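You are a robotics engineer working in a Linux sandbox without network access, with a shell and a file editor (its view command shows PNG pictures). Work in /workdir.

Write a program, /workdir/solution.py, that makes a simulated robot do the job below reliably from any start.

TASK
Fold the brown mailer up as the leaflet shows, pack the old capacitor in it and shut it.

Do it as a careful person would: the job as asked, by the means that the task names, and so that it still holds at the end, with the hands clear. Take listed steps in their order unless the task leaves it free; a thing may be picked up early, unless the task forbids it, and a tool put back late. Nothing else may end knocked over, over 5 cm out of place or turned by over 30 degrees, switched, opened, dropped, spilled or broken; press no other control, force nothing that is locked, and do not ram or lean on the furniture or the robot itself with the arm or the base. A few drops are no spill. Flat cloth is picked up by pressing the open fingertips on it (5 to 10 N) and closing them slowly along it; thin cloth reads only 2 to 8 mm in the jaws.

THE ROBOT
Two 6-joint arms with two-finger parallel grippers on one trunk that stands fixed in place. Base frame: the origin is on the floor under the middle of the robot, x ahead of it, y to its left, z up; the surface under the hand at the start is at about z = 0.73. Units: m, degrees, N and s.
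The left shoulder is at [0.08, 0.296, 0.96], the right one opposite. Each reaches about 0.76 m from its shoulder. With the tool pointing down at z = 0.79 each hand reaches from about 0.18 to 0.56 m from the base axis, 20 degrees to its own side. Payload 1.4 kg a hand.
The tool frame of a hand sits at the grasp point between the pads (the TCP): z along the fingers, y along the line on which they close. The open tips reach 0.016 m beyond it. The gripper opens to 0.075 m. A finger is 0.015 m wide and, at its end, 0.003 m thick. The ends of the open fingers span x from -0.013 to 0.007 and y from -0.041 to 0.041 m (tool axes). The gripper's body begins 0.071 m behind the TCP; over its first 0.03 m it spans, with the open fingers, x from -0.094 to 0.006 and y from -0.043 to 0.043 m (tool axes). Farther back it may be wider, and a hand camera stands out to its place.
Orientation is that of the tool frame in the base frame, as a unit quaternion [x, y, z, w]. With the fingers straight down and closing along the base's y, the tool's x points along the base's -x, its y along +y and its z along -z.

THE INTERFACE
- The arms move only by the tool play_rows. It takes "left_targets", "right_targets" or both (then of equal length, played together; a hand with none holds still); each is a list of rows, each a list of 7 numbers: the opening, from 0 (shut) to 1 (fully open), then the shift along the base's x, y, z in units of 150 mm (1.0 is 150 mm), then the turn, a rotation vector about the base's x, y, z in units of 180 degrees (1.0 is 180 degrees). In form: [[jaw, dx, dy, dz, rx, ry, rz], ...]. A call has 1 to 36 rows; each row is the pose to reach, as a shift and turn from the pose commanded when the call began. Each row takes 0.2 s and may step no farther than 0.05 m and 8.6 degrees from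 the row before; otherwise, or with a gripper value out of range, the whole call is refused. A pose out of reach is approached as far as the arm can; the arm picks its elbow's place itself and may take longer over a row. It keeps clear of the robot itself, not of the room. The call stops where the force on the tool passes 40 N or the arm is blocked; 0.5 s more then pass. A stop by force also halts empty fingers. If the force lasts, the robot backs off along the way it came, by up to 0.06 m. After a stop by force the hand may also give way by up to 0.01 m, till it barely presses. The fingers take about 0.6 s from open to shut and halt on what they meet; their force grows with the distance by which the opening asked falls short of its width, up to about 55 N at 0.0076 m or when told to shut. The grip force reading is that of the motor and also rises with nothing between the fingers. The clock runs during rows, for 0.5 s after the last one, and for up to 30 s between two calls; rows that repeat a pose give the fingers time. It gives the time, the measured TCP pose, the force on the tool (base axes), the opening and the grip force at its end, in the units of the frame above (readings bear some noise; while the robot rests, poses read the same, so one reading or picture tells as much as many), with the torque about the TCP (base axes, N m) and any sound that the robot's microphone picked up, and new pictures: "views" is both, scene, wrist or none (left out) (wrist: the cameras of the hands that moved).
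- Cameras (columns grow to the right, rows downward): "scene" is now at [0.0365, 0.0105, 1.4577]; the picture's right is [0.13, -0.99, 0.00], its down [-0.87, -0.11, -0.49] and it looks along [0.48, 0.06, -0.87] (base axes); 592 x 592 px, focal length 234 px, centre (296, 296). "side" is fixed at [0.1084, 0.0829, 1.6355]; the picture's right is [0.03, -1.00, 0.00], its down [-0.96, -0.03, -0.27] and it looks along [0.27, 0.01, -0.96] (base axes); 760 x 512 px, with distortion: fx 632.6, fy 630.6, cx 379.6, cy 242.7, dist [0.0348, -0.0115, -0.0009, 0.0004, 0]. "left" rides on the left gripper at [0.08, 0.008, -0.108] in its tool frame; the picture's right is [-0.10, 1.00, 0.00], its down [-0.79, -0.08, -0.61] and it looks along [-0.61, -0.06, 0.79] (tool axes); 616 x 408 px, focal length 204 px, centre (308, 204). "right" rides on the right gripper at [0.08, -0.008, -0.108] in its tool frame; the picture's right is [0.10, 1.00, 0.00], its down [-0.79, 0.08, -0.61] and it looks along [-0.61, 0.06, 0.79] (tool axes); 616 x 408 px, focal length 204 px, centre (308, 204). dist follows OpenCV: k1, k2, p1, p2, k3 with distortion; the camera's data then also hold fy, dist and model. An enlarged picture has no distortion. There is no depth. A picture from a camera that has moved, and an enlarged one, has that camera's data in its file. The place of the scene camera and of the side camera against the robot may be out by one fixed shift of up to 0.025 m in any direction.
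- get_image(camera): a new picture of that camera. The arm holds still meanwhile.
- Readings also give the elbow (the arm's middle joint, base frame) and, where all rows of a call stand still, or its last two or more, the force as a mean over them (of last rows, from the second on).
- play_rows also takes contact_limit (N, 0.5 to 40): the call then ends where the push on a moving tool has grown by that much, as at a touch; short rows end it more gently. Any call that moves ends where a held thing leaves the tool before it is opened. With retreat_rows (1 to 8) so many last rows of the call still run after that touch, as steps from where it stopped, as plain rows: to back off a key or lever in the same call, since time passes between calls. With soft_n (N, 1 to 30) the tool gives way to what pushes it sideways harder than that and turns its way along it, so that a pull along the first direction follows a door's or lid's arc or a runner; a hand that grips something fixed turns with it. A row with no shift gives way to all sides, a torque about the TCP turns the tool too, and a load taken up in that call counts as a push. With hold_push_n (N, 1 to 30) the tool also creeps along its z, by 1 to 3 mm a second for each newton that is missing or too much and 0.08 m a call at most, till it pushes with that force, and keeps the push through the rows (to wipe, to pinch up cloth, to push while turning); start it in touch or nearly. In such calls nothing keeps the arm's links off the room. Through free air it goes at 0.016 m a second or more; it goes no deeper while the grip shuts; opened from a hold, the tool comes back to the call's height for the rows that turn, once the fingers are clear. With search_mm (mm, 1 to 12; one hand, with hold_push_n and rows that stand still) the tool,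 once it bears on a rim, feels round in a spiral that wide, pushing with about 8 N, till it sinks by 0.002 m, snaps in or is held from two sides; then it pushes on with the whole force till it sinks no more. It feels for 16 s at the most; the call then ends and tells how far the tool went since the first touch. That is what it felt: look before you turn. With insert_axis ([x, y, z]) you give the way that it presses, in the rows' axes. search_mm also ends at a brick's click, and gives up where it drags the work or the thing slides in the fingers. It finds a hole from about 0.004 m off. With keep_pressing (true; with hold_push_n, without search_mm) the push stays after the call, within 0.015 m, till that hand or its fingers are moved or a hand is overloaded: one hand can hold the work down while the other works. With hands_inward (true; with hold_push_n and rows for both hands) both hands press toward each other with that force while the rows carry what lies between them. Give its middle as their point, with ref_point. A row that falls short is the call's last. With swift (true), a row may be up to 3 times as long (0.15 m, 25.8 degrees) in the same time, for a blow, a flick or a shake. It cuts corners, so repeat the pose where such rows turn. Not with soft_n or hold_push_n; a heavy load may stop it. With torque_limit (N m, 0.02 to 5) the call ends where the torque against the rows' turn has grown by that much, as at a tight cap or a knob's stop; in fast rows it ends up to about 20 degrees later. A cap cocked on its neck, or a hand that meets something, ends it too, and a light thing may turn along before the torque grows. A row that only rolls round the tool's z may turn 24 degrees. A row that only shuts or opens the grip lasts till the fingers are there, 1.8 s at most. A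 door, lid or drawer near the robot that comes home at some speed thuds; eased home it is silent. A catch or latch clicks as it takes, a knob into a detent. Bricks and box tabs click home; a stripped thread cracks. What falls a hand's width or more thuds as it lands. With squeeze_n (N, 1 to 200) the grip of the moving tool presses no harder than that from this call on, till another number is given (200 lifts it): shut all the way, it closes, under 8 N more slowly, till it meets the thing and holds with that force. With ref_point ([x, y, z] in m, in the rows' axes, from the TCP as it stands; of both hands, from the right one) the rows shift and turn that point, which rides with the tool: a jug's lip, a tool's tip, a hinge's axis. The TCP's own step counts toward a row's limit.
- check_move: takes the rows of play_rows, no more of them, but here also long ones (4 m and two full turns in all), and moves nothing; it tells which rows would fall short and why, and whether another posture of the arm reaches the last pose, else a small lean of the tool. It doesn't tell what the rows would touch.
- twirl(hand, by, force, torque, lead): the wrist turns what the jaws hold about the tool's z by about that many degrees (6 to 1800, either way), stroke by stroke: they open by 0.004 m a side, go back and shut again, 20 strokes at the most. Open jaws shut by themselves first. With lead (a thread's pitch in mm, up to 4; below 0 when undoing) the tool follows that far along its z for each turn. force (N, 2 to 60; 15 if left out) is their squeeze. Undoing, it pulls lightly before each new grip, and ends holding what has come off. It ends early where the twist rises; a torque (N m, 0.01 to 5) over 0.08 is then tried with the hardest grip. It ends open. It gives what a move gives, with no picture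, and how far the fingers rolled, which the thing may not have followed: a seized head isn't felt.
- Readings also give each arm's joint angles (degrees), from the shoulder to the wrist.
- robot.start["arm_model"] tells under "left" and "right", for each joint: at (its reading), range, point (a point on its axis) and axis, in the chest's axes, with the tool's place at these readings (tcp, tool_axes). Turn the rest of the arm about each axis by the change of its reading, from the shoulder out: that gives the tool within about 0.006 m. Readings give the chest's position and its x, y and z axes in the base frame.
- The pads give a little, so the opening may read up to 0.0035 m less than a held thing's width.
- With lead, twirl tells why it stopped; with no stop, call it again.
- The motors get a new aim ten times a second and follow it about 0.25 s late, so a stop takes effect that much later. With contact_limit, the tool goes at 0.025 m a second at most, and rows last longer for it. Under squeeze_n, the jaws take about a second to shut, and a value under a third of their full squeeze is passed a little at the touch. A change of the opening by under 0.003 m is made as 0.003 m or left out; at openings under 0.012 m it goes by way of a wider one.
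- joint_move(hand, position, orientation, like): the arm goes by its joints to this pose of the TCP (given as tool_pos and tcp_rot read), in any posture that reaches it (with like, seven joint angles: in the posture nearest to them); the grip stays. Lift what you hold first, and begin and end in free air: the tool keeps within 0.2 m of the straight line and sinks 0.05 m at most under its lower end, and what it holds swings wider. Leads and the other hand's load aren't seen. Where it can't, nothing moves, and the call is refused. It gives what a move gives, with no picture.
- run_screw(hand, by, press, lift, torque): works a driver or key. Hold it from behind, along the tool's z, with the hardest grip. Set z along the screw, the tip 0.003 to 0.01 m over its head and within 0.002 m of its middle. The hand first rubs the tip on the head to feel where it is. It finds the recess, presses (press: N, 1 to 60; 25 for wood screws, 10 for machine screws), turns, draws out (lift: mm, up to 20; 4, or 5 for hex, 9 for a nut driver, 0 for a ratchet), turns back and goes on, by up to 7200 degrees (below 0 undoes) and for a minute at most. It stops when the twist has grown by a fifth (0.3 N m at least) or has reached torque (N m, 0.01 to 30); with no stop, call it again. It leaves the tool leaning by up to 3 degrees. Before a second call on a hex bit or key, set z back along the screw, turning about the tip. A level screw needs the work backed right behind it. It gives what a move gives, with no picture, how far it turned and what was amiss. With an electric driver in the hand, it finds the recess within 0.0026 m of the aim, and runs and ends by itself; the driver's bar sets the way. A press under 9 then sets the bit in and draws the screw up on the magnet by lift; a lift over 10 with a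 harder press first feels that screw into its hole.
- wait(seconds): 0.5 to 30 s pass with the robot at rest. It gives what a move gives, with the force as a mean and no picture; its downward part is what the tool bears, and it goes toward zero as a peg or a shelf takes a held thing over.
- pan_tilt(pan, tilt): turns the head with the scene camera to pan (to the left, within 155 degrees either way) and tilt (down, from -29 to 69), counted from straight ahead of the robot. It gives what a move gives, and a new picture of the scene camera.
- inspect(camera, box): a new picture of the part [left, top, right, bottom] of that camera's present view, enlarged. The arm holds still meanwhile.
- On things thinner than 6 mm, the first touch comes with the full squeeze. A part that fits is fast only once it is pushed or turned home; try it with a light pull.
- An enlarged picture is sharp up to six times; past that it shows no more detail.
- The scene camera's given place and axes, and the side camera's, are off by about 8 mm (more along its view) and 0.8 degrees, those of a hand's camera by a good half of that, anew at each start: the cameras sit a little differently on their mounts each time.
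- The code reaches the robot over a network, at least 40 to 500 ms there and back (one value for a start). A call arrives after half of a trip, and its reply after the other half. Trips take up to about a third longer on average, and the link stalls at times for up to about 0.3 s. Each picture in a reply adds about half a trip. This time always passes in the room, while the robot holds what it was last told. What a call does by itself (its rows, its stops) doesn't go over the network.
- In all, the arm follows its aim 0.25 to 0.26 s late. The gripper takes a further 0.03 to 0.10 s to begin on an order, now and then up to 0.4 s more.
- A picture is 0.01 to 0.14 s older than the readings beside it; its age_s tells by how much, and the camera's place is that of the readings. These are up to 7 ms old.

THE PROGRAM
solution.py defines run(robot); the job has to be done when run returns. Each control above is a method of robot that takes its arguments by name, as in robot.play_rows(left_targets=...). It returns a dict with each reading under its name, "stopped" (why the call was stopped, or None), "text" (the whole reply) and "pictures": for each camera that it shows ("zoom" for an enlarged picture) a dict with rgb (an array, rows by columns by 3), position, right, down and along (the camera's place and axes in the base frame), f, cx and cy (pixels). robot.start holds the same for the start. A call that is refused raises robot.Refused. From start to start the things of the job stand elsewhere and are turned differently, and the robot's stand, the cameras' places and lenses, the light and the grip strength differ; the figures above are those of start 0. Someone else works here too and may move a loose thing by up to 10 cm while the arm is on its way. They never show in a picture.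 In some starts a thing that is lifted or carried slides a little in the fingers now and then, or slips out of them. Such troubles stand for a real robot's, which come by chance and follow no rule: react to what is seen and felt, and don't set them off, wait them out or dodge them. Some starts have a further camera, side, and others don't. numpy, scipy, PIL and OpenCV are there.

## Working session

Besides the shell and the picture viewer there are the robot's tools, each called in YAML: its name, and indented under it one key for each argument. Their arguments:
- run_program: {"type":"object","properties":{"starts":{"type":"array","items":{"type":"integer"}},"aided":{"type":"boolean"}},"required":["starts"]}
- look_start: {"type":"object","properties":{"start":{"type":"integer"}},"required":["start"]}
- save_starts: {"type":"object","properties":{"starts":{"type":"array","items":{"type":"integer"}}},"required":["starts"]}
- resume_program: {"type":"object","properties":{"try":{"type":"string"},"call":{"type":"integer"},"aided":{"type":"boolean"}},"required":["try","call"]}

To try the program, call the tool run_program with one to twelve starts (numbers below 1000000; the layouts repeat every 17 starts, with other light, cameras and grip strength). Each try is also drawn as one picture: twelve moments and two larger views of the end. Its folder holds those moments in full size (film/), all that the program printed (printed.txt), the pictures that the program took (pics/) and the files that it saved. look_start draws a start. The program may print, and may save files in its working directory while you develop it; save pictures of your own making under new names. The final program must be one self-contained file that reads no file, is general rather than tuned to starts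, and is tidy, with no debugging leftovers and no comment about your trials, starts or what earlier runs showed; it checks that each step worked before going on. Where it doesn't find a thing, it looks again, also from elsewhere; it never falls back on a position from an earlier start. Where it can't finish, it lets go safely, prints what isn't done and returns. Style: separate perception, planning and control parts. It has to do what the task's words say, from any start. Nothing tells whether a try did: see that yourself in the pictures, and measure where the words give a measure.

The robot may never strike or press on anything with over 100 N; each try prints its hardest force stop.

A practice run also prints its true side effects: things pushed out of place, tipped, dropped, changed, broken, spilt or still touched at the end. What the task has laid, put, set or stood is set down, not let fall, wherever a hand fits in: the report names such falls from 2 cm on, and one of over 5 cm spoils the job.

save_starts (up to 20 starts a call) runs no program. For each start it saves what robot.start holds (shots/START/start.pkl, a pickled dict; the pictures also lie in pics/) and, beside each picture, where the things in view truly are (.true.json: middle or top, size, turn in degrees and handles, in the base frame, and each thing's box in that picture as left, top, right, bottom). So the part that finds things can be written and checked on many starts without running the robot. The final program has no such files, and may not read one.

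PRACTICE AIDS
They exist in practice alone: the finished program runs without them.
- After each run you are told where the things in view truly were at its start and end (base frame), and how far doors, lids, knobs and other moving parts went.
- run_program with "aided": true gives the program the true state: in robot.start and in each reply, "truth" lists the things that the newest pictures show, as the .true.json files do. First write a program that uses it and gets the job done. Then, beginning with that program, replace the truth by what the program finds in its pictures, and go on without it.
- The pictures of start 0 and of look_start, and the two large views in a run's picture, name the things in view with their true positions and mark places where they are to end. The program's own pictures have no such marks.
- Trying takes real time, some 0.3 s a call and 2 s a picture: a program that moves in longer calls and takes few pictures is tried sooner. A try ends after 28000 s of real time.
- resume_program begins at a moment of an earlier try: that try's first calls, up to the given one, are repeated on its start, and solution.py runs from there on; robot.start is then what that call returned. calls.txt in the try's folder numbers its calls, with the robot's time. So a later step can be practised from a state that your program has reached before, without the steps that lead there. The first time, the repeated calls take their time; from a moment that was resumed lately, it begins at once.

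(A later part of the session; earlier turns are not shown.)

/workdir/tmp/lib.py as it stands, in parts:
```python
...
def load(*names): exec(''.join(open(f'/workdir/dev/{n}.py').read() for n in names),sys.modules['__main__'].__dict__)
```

```bash
cd /workdir && ls runs | tail -12; ls runs/074_start12 | head; cat runs/074_start12/printed.txt | tail -60; python3 -c "
import json;d=json.load(open([__import__('glob').glob('shots/4/pics/*scene*.true.json')][0][0]))
for t in d['things']: print({k:v for k,v in t.items() if k!='box'})
"
```

```text
069_start46
070_start12
071_start12
072_start12
073_start12
074_start12
075_start1
075_start11
075_start14
075_start16
075_start4
075_start9
calls.txt
film
film.png
pics
printed.txt
solution.py
states.pkl
  fitted 7->7 
 hold p -72,-15,51 e 3,1,-3 F -1,-1,-18 | bw=90 fw=90 liw=94 llw=92 low=90 lwt=87 riw=87 rlw=90 row=90 rwt=92 tf=29 @949
 fold pinch p 32,48,169 e -3,3,1 F 0,1,-2 w 2 |  @961
 fold push p 33,95,150 e -2,2,3 F 3,0,-2 w 2 | bw=85 l=-23 tf=105 @968
fold done | bw=89 l=-10 tf=58 @985
   1 p -1,22,166 e -1,-7,-3 F 0,-1,-2 w 63 | l=3 tf=72 @996
   2 p 2,-5,142 e 2,-13,-15 F 0,0,-5 w 63 | bw=92 l=18 tf=88 @998
   3 p 2,-16,134 e 2,-6,-13 F 1,-1,-3 w 63 | l=23 @999
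   4 p 3,-25,123 e 3,0,-11 F 1,0,-3 w 63 | l=31 @1000
   5 p 3,-33,111 e 3,7,-8 F 1,0,-1 w 63 | l=37 tf=93 @1001
 shut push p 3,-47,95 e 3,2,-6 F 0,0,-2 w 63 | l=48 tf=87 @1005
   1 p 3,-47,95 e 3,4,-2 F 1,1,-2 w 63 | l=51 tf=84 @1006
   2 p 3,-44,90 e 3,4,-4 F 0,1,-5 w 59 | l=54 tf=90 @1007
   3 p 3,-42,87 e 3,3,-5 F 0,1,-7 w 55 | l=56 tf=95 @1009
   4 p 3,-39,84 e 3,3,-6 F 0,1,-7 w 51 | tf=105 @1010
 shut bend p 3,-35,82 e 3,2,-6 F 0,1,-7 w 48 | l=58 tf=113 @1012
   1 p 4,-37,75 e 4,2,-6 F 0,2,-7 w 48 | l=62 @1013
   2 p 4,-39,68 e 4,2,-7 F 1,2,-5 w 48 | l=66 @1014
   3 p 4,-40,61 e 4,3,-7 F 1,2,-4 w 48 | l=70 @1015
 shut enter p 4,-41,55 e 4,3,-6 F 1,3,-5 w 48 | l=74 @1016
   1 p 17,-15,51 e 17,-18,-21 F 1,-4,-2 w 54 | l=90 tf=89 box 14,-17,1 y-0 t0 @1017
 shut free p 17,-15,51 e 17,-19,-21 F 0,-2,-5 w 75 |  box 14,-17,1 y-0 t0 @1020
 shut press p 17,-15,51 e 17,-15,-2 F -3,3,-32 w 75 |  box 14,-17,1 y-0 t0 @1026
shut done |  @1036
      bw=91.1 fw=89.3 liw=92.9 llw=92.0 low=89.5 lwt=86.2 l=91.5 riw=86.7 rlw=89.7 row=89.5 rwt=92.4 tf=88.0
      bw=91.1 fw=89.3 liw=92.9 llw=92.0 low=89.5 lwt=86.2 l=91.5 rfe=89.5 riw=86.7 rlw=89.7 row=89.5 rwt=92.4 tf=88.0
{'name': 'brown mailer', 'centre': [0.404, 0.347, 0.731], 'size': [0.186, 0.108, 0.003], 'yaw': -131.0, 'tilt': 0, 'foot_top_z': [0.73, 0.733]}
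{'name': 'old capacitor', 'centre': [0.528, 0.028, 0.746], 'size': [0.101, 0.052, 0.032], 'yaw': -68.0, 'tilt': 0, 'foot_top_z': [0.73, 0.762]}
{'name': 'brown mailer inside', 'top': [0.407, 0.344, 0.733], 'size': [0.142, 0.081], 'yaw': -131.0}
{'name': 'brown mailer right front ear', 'centre': [0.27, 0.313, 0.731], 'handles': [[0.261, 0.297, 0.731]], 'moves': 'turns', 'axis': [-0.75, 0.66, 0.0], 'pivot': [0.284, 0.332, 0.731], 'now': -0.0, 'shut_open': [90.0, 0.0]}
{'name': 'brown mailer right wall top', 'centre': [0.306, 0.236, 0.731], 'moves': 'turns', 'axis': [-0.75, 0.66, 0.0], 'pivot': [0.308, 0.238, 0.731], 'now': 0.0, 'shut_open': [90.0, 0.0]}
{'name': 'brown mailer right outer wall', 'centre': [0.325, 0.258, 0.731], 'moves': 'turns', 'axis': [-0.75, 0.66, 0.0], 'pivot': [0.342, 0.277, 0.731], 'now': -0.0, 'shut_open': [90.0, 0.0]}
{'name': 'brown mailer right inner wall', 'centre': [0.287, 0.215, 0.731], 'handles': [[0.276, 0.202, 0.731]], 'moves': 'turns', 'axis': [-0.75, 0.66, 0.0], 'pivot': [0.304, 0.233, 0.731], 'now': 0.0, 'shut_open': [90.0, 0.0]}
{'name': 'brown mailer front wall', 'centre': [0.344, 0.399, 0.731], 'moves': 'turns', 'axis': [0.66, 0.75, 0.0], 'pivot': [0.363, 0.383, 0.731], 'now': 0.0, 'shut_open': [90.0, 0.0]}
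{'name': 'brown mailer right back ear', 'centre': [0.388, 0.21, 0.731], 'handles': [[0.372, 0.199, 0.731]], 'moves': 'turns', 'axis': [-0.75, 0.66, 0.0], 'pivot': [0.405, 0.226, 0.731], 'now': 0.0, 'shut_open': [90.0, 0.0]}
{'name': 'brown mailer back wall', 'centre': [0.464, 0.294, 0.731], 'moves': 'turns', 'axis': [-0.66, -0.75, 0.0], 'pivot': [0.444, 0.311, 0.731], 'now': -0.0, 'shut_open': [90.0, 0.0]}
{'name': 'brown mailer right lid wing', 'centre': [0.457, 0.167, 0.731], 'handles': [[0.455, 0.147, 0.731]], 'moves': 'turns', 'axis': [-0.75, 0.66, 0.0], 'pivot': [0.467, 0.183, 0.731], 'now': 0.0, 'shut_open': [90.0, 0.0]}
{'name': 'brown mailer left front ear', 'centre': [0.42, 0.484, 0.731], 'handles': [[0.435, 0.495, 0.731]], 'moves': 'turns', 'axis': [0.75, -0.66, 0.0], 'pivot': [0.403, 0.467, 0.731], 'now': -0.0, 'shut_open': [90.0, 0.0]}
{'name': 'brown mailer left outer wall', 'centre': [0.482, 0.436, 0.731], 'moves': 'turns', 'axis': [0.75, -0.66, 0.0], 'pivot': [0.465, 0.417, 0.731], 'now': -0.0, 'shut_open': [90.0, 0.0]}
{'name': 'brown mailer lid', 'centre': [0.522, 0.243, 0.731], 'moves': 'turns', 'axis': [-0.66, -0.75, 0.0], 'pivot': [0.483, 0.278, 0.731], 'now': -0.0, 'shut_open': [90.0, 0.0]}
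{'name': 'brown mailer left wall top', 'centre': [0.501, 0.458, 0.731], 'moves': 'turns', 'axis': [0.75, -0.66, 0.0], 'pivot': [0.499, 0.455, 0.731], 'now': 0.0, 'shut_open': [90.0, 0.0]}
{'name': 'brown mailer left back ear', 'centre': [0.537, 0.381, 0.731], 'handles': [[0.546, 0.397, 0.731]], 'moves': 'turns', 'axis': [0.75, -0.66, 0.0], 'pivot': [0.523, 0.362, 0.731], 'now': 0.0, 'shut_open': [90.0, 0.0]}
```

View /workdir/runs/074_start12/film.png

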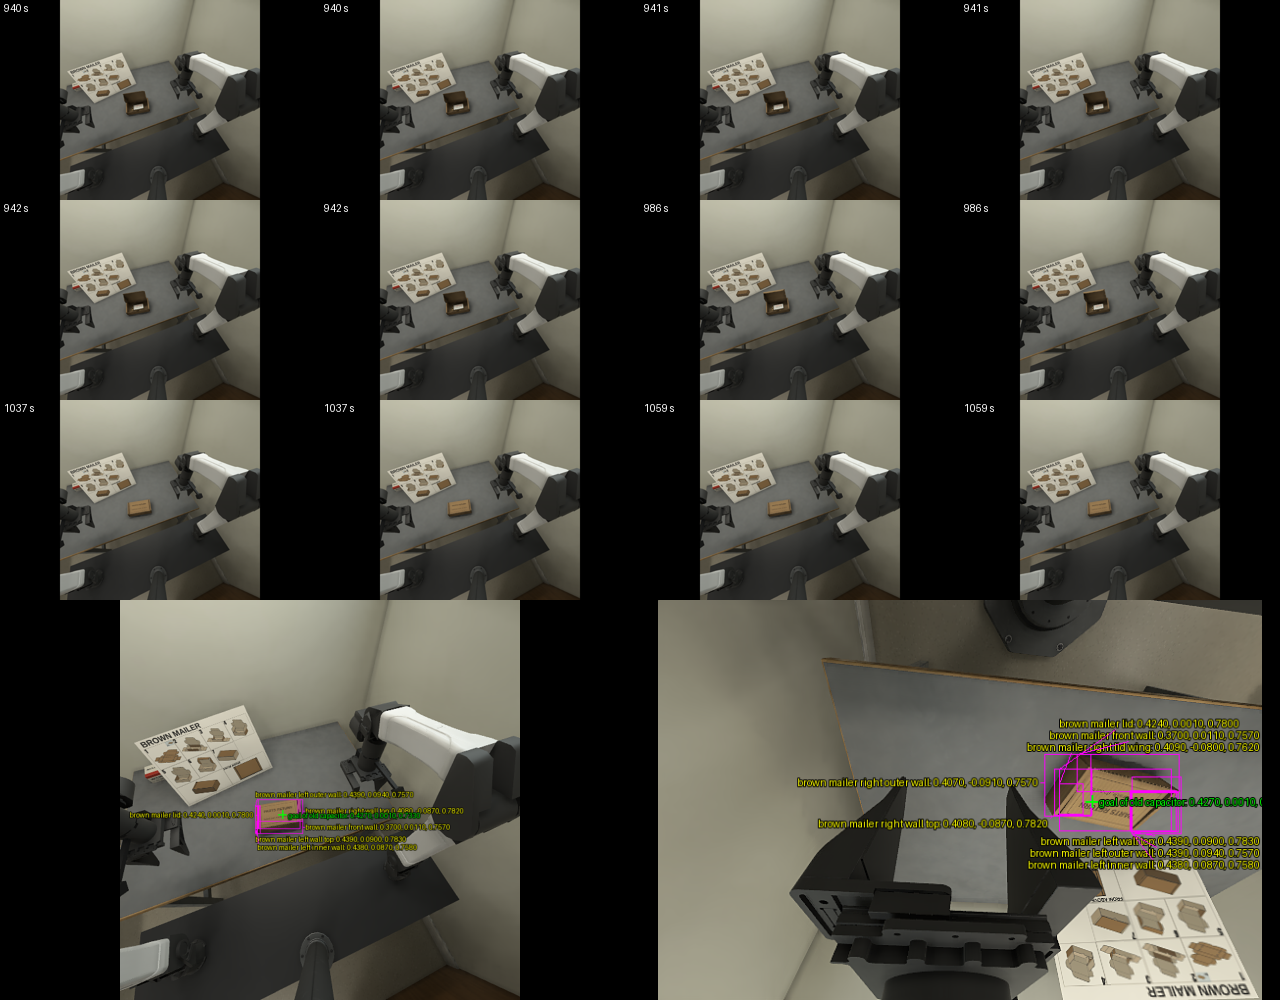

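```bash
cd /workdir && sed -n 64,92p old/dev_ctx9/plan.py; sed -n 186,206p old/dev_ctx9/core.py; cat tmp/c1.py tmp/c3.py; cat tmp/dry.py; diff runs/074_start12/solution.py runs/073_start12/solution.py | head -5; tail -22 runs/074_start12/solution.py; tail -25 runs/072_start12/solution.py
```

```text
NAMES = {'front': 'front wall', 'back': 'back wall', 'lid': 'lid', 'tuck': 'tuck flap'}
for s_, n_ in ((1, 'right'), (-1, 'left')):
    for a_, b_ in (('front ear', 'front ear'), ('back ear', 'back ear'), ('outer', 'outer wall'), ('top', 'wall top'), ('inner', 'inner wall'), ('wing', 'lid wing')): NAMES[a_, s_] = f'{n_} {b_}'
def sense(B, cams=()):
    """box frame and angles from the truth"""
    name = lambda t: t['name'].replace('brown mailer', '').strip()
    B.note(B.r.wait(seconds=0.5)); T = {name(t): t for t in B.last['truth']}
    for cam in cams or (('scene',) if len(T) < 17 else ()): B.note(B.r.get_image(camera=cam)); T.update({name(t): t for t in B.last['truth']})
    P = [(0, 0)]; Q = [T['']['centre'][:2]]
    for n, p in (('front wall', (0, -54)), ('back wall', (0, 54)), ('right outer wall', (93.3, 0)), ('left outer wall', (-93.3, 0))):
        if n in T: P.append(p); Q.append(T[n]['pivot'][:2])
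    P = np.array(P, float); Q = np.array(Q) * 1000; p, q = P - P.mean(0), Q - Q.mean(0)
    yaw = np.degrees(np.arctan2((p[:, 0] * q[:, 1] - p[:, 1] * q[:, 0]).sum(), (p * q).sum()))
    B.f = Frame(vec(*(Q.mean(0) - Rz(yaw)[:2, :2] @ P.mean(0)), TABLE), yaw); old = getattr(B, 'angles', {})
    B.angles = {k: T[n]['now'] if n in T else B.T[n]['now'] if n in B.T and 'ear' in n else old.get(k, 0.) for k, n in NAMES.items()}
    if 'back wall' not in T and 'lid' in T: p = B.f.into(np.array(T['lid']['pivot']) * 1000); B.angles['back'] = np.degrees(np.arctan2(p[2] - 1.5, p[1] - 54))
    missing = [n for n in NAMES.values() if n not in T]
    
def setup(robot, keep=False):
    st = pickle.load(open('/workdir/shots/12/start.pkl', 'rb')) if 'arm_model' not in robot.start else robot.start
    robot.start['arm_model'] = st['arm_model']
    B = Bot(robot); B.A['left'].off = np.radians([-0.07, 0.64, -0.34, 0.25, 0.56, -0.46]); B.A['right'].off = np.radians([-0.33, -1.03, 2.23, -3.0, -0.2, 3.0])
    for a in B.A.values(): a.resync(); a.reach = Reach(a.K)
    B.things = np.zeros((0, 4))
    for h in () if keep else HANDS: B.jm(h, REST[h].p, REST[h].R)
    sense(B, ('left', 'right', 'scene')); return B
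def adopt(B, h, key):
    a = B.A[h]; a.qc, a.goal, a.slip, a.key = a.commands([B.f.key(key)])[0]; a.jaw = a.key.w
    def go(s, h, *keys, step=25, turn=6, **kw): return s.send({h: s.plan(h, keys, step, turn)}, **kw)
    def go2(s, plans, step=25, turn=6, **kw): return s.send({h: s.plan(h, k, step, turn) for h, k in plans.items()}, **kw)
    def tip(s, h, at=TIP): return s.f.into(s.A[h].now().point(at))
    def axes(s, h): return s.f.R.T @ s.A[h].now().R
    def ang(s, *names): return [s.T[n]['now'] if n in s.T else None for n in names]
    def true_frame(s):
        """floor pose from the truth's hinge pivots"""
        t = s.T['']; c = np.array(t['centre']) * 1000; return Frame(vec(c[0], c[1], 730), t['yaw'])
    def show(s, tag, h=None, quiet=False):
        o = tag
        if h:
            a = s.A[h]; p = s.tip(h, a.key.at); o += f' p {fmt(p)} e {fmt(p - s.f.into(a.key.p))} F {fmt(s.f.R.T @ a.force(a.key.at))}' + (f' w {a.opening:.0f}' if a.opening > .6 else '')
        now = {n: t['now'] for n, t in sorted(s.T.items()) if 'now' in t}; was = s.__dict__.setdefault('shown', {})
        o += ' | ' + ' '.join(f"{''.join(w[0] for w in n.split())}={a:.0f}" for n, a in now.items() if abs(a - was.get(n, 0)) > 1.5)
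        was.update({n: a for n, a in now.items() if abs(a - was.get(n, 0)) > 1.5})
        t = s.T['']; d = s.f.into(np.array(t['centre']) * 1000); dy = (t['yaw'] - s.f.yaw + 180) % 360 - 180
        if norm(d[:2]) > 1.5 or abs(dy) > 1.2 or t['tilt'] > 1: o += f" box {d[0]:.0f},{d[1]:.0f},{d[2]:.0f} y{dy:.0f} t{t['tilt']}"
        if not quiet or '=' in o: print(o + f" @{s.last['time_s']:.0f}")
    def look(s, size=150, c=(0, 0, 30), cam='scene'):
        pic = s.pics[cam]; u = project(pic, s.f.out(c)); w = size * pic['f'] / 750
        return s.note(s.r.inspect(camera=cam, box=[int(u[0] - w), int(u[1] - w), int(u[0] + w), int(u[1] + w)]))
import sys,pickle,time,glob,os;sys.path.insert(0,'/workdir');sys.path.insert(0,'/workdir/tmp')
exec(''.join(open(f'/workdir/dev/{n}.py').read() for n in ('core','box','plan','see')))
from mont import mont
def tframe(T):
    c=np.array(T['']['centre'])*1000; return Frame(vec(c[0],c[1],730),T['']['yaw'])
out={};ims=[];R=[]
for d in sorted(glob.glob('/workdir/runs/075_*/cal.pkl')):
    D=pickle.load(open(d,'rb'));f=tframe(D['truth0']);o=[];t0=time.time()
    for v in D['views']+[dict(pic=D['blank'],h='scene')]:
        V=View(v['pic'],*camera_of(v['pic']));sh=place_camera(V,f);uv,n,miss,seen,g=V.debug
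        v.update(pos=V.pos,axes=V.axes,share=sh,nom=camera_of(v['pic']));o.append(f"{sh:.2f}/{miss[seen&(abs(miss)<1.2)].std():.2f}")
        if sh>.5: R.append(np.where(seen,miss/np.maximum(.2,-(g*(RIM[2]@f.R.T)).sum(1)),np.nan))
        if sh<.55:
            im=v['pic']['rgb'][...,::-1].copy()
            for u,m,sn in zip(uv,miss,seen): cv2.circle(im,tuple(int(x) for x in np.clip(u,-9,999).round()),1,(0,255,0) if sn and abs(m)<1.2 else (0,0,255),-1)
            ims.append(im)
        if v['h']=='scene': D['scene_fit']=v
    print(d[18:25],' '.join(o),round(time.time()-t0,1));D['frame']=(f.t,f.yaw)
    for v in D['views']: v.pop('pic')
    out[d]=D
pickle.dump(out,open('/workdir/tmp/cal.pkl','wb'))
if ims: mont(ims[:6],'/workdir/tmp/a.png',3,.9)
m=np.nanmedian(np.array(R),0)
for p,t,x in zip(RIM[0],RIM[1],m):
    if p[0]>0 and not abs(x)<.45: print(p[:2].round(),round(x,1),end='; ')
print(len(m),np.nanmedian(m))
exec(open('/workdir/tmp/c2.py').read().split("def res(")[0])
def res(D,Ks,x,s):
    f=Frame(*D['frame']);mid=f.t;Q=Rz(x[2]);out=[]
    for i,v in enumerate(D['views']):
        h=v['h'];y=x[3:3+NP] if h=='left' else x[3+NP:];eye,axes=D['mount'][h];K=Ks[h]
        p,R=K.fk(v['q2']+np.radians(y[:6])+extra(K,v,s));G=expm(np.radians(np.r_[y[15:17],0]));p=K.pt[0]+G@(p-K.pt[0]);R=G@R
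        pos=p+R@(eye+y[6:9])+y[12:15];A=R@expm(np.radians(y[9:12]))@axes
        mp=mid+Q@(v['pos']-mid)+vec(x[0],x[1],0);mA=Q@v['axes']
        tip=(vec(0,0,16)-eye)@axes
        out.append(np.r_[(pos+A@tip)-(mp+mA@tip),np.degrees(logm(A@mA.T))])
    return np.array(out)
NP=17
exec("W="+open('/workdir/tmp/c2.py').read().split("\nW=")[1].split("solve(np.zeros")[0].replace('27','(3+2*NP)'))
PRI=np.r_[.4,.4,.2,[1.,2,2,2.5,2.5,2.5,4,4,4,.4,.4,.4,6,6,6,.5,.5]*2]
s,Xs=solve(np.ones(16,bool))
for x in Xs:
    for y in x[3:].reshape(2,-1): print(y[:6].round(1),y[6:9].round(1),y[9:12].round(1),y[12:15].round(1),y[15:].round(1))
# dry run of solution.py against a perfect fake robot (reach check only)
import sys,pickle,json,io,contextlib,numpy as np
exec(open('solution.py').read())
sid=int(sys.argv[1]) if len(sys.argv)>1 else 12
st=pickle.load(open(f'shots/{sid}/start.pkl','rb')); st['truth']=sum([json.load(open(f))['things'] for f in __import__('glob').glob(f'shots/{sid}/pics/*.true.json')],[])
class Fake:
    start=st
    class Refused(Exception): pass
    def __init__(s):
        s.K={h:Chain(st,h) for h in HANDS}; s.q={h:np.radians(st[h+'_joint angles'])[Chain.USED] for h in HANDS}; s.n=0; s.rows=0
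    def rep(s):
        r=dict(st); r['text']=''; r['stopped']=None; s.n+=1
        for h in HANDS:
            p,R=s.K[h].fk(s.q[h]); r[h+'_tool_pos']=p/1000; r[h+'_tcp_rot']=Rotation.from_matrix(R).as_quat(); r[h+'_joint angles']=np.insert(np.degrees(s.q[h]),2,0)
        return r
    def joint_move(s,hand,position,orientation,**k):
        s.q[hand]=s.K[hand].ik(np.array(position)*1000,Rotation.from_quat(orientation).as_matrix(),s.q[hand])[0]; return s.rep()
    def play_rows(s,**k):
        for h in HANDS:
            p0,R0=s.K[h].fk(s.q[h]); prev=np.zeros(7)
            for row in k.get(h+'_targets',[]):
                row=np.array(row); s.rows+=1
                assert np.linalg.norm(row[1:4]-prev[1:4])*.15<.05,('step',h,s.n)
                assert np.degrees(np.linalg.norm(logm(expm(row[4:]*np.pi)@expm(prev[4:]*np.pi).T)))<8.6,('turn',h,s.n); prev=row
                s.q[h],e=s.K[h].ik(p0+row[1:4]*150,expm(row[4:]*np.pi)@R0,s.q[h])
                if e>1: print('LIMIT',h,s.n,np.degrees(s.q[h]).round(),file=sys.stderr)
        return s.rep()
    def __getattr__(s,n): return lambda **k:s.rep()
def need(ok,what): pass
_sense=sense
def sense(B):
    if not hasattr(B,'angles'):
        _sense(B)
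        if 'DRY' in globals(): B.f=DRY[0]; B.angles.update(DRY[1])
F=Fake(); buf=io.StringIO()
try:
    with contextlib.redirect_stdout(buf): run(F)
finally: print('\n'.join(l for l in buf.getvalue().split('\n') if 'score' in l or 'rate' in l or 'tight' in l))
print('dry ok',F.n,'calls',F.rows,'rows')
566a567
>     late = None
576a578
>  'lid': dict(knots=[(60, 230, 15, -25), (90, 230, 15, -20)], hold=(-10,117,259,-45,0)),
583c585
_send = Bot.send
def send(B, C, **kw):
    try: return _send(B, C, **kw)
    finally: remember(B)
Bot.send = send
def restore(robot, run):
    robot.start['arm_model'] = pickle.load(open('/workdir/shots/12/start.pkl', 'rb'))['arm_model']
    B = Bot(robot); S = pickle.load(open(f'/workdir/runs/{run}/states.pkl', 'rb')); t = max(k for k in S if k <= robot.start['time_s'] + .11); S = S[t]
    B.f = Frame(*S['f']); B.angles = S['angles']; B.things = S['things']
    for h, a in B.A.items():
        a.qc, a.goal, a.slip, k, a.jaw, a.off = S['A'][h]; a.key = Key(); a.key.__dict__.update(k); a.reach = Reach(a.K)
    return B
def allangles(B, *names): print('     ', ' '.join(f"{''.join(w[0] for w in n.split())}={t['now']:.1f}" for n, t in sorted(B.T.items()) if 'now' in t and (not names or any(m in n for m in names))))
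def zoom(B, cam, c, size):
    pic = B.note(B.r.get_image(camera=cam))['pictures'][cam]; P = B.f.out(c); u = project(pic, P); w = size * pic['f'] / norm(P - np.array(pic['position']) * 1000)
    H, W = pic['rgb'].shape[:2]; box = [int(max(0, u[0] - w)), int(max(0, u[1] - w)), int(min(W, u[0] + w)), int(min(H, u[1] + w))]
    if box[2] - box[0] > 8 and box[3] - box[1] > 8: B.note(B.r.inspect(camera=cam, box=box))
def run(robot):
    t0=time.time(); B=restore(robot,'072_start12'); sense(B,('scene',))
    perform(B,fitted(B,lambda T:fold_tuck(B.angles,T),TILTS['fold tuck'],tip=48),'fold',0)
    perform(B,shut_lid(B.angles,TILTS['shut']),'shut',1); allangles(B)
    B.look(170); B.note(B.r.wait(seconds=20)); allangles(B)
    finally: remember(B)
Bot.send = send
def restore(robot, run):
    robot.start['arm_model'] = pickle.load(open('/workdir/shots/12/start.pkl', 'rb'))['arm_model']
    B = Bot(robot); S = pickle.load(open(f'/workdir/runs/{run}/states.pkl', 'rb')); t = max(k for k in S if k <= robot.start['time_s'] + .11); S = S[t]
    B.f = Frame(*S['f']); B.angles = S['angles']; B.things = S['things']
    for h, a in B.A.items():
        a.qc, a.goal, a.slip, k, a.jaw, a.off = S['A'][h]; a.key = Key(); a.key.__dict__.update(k); a.reach = Reach(a.K)
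    return B
def allangles(B, *names): print('     ', ' '.join(f"{''.join(w[0] for w in n.split())}={t['now']:.1f}" for n, t in sorted(B.T.items()) if 'now' in t and (not names or any(m in n for m in names))))
def zoom(B, cam, c, size):
    pic = B.note(B.r.get_image(camera=cam))['pictures'][cam]; P = B.f.out(c); u = project(pic, P); w = size * pic['f'] / norm(P - np.array(pic['position']) * 1000)
    H, W = pic['rgb'].shape[:2]; box = [int(max(0, u[0] - w)), int(max(0, u[1] - w)), int(min(W, u[0] + w)), int(min(H, u[1] + w))]
    if box[2] - box[0] > 8 and box[3] - box[1] > 8: B.note(B.r.inspect(camera=cam, box=box))
def run(robot):
    t0=time.time(); B=restore(robot,'068_start12'); sense(B); globals()['CHECK']=1
    for s in (-1,1):
        c=B.f.into(np.array(B.T['old capacitor']['centre'])*1000); print('cap',fmt(c))
        T={**TILTS['wing'],'hold':(s*c[0],c[1],195,-30,-30)}
        perform(B,fitted(B,lambda T:fold_wing(B.angles,s,T),T),'wing',4); need(B.angles['wing',s]>80,'wing')
    B.look(170); globals()['SNAP']=lambda B:B.look(120)
    perform(B,fitted(B,lambda T:tuck_in(B.angles,T),TILTS['tuck'],tip=26),'tuck',1,keep=True); allangles(B)
    B.look(170)
    if B.angles['lid']>62:
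        perform(B,fitted(B,lambda T:press_lid(B.angles,T),TILTS['lid']),'lid',1,held=True); allangles(B); B.look(170)
```

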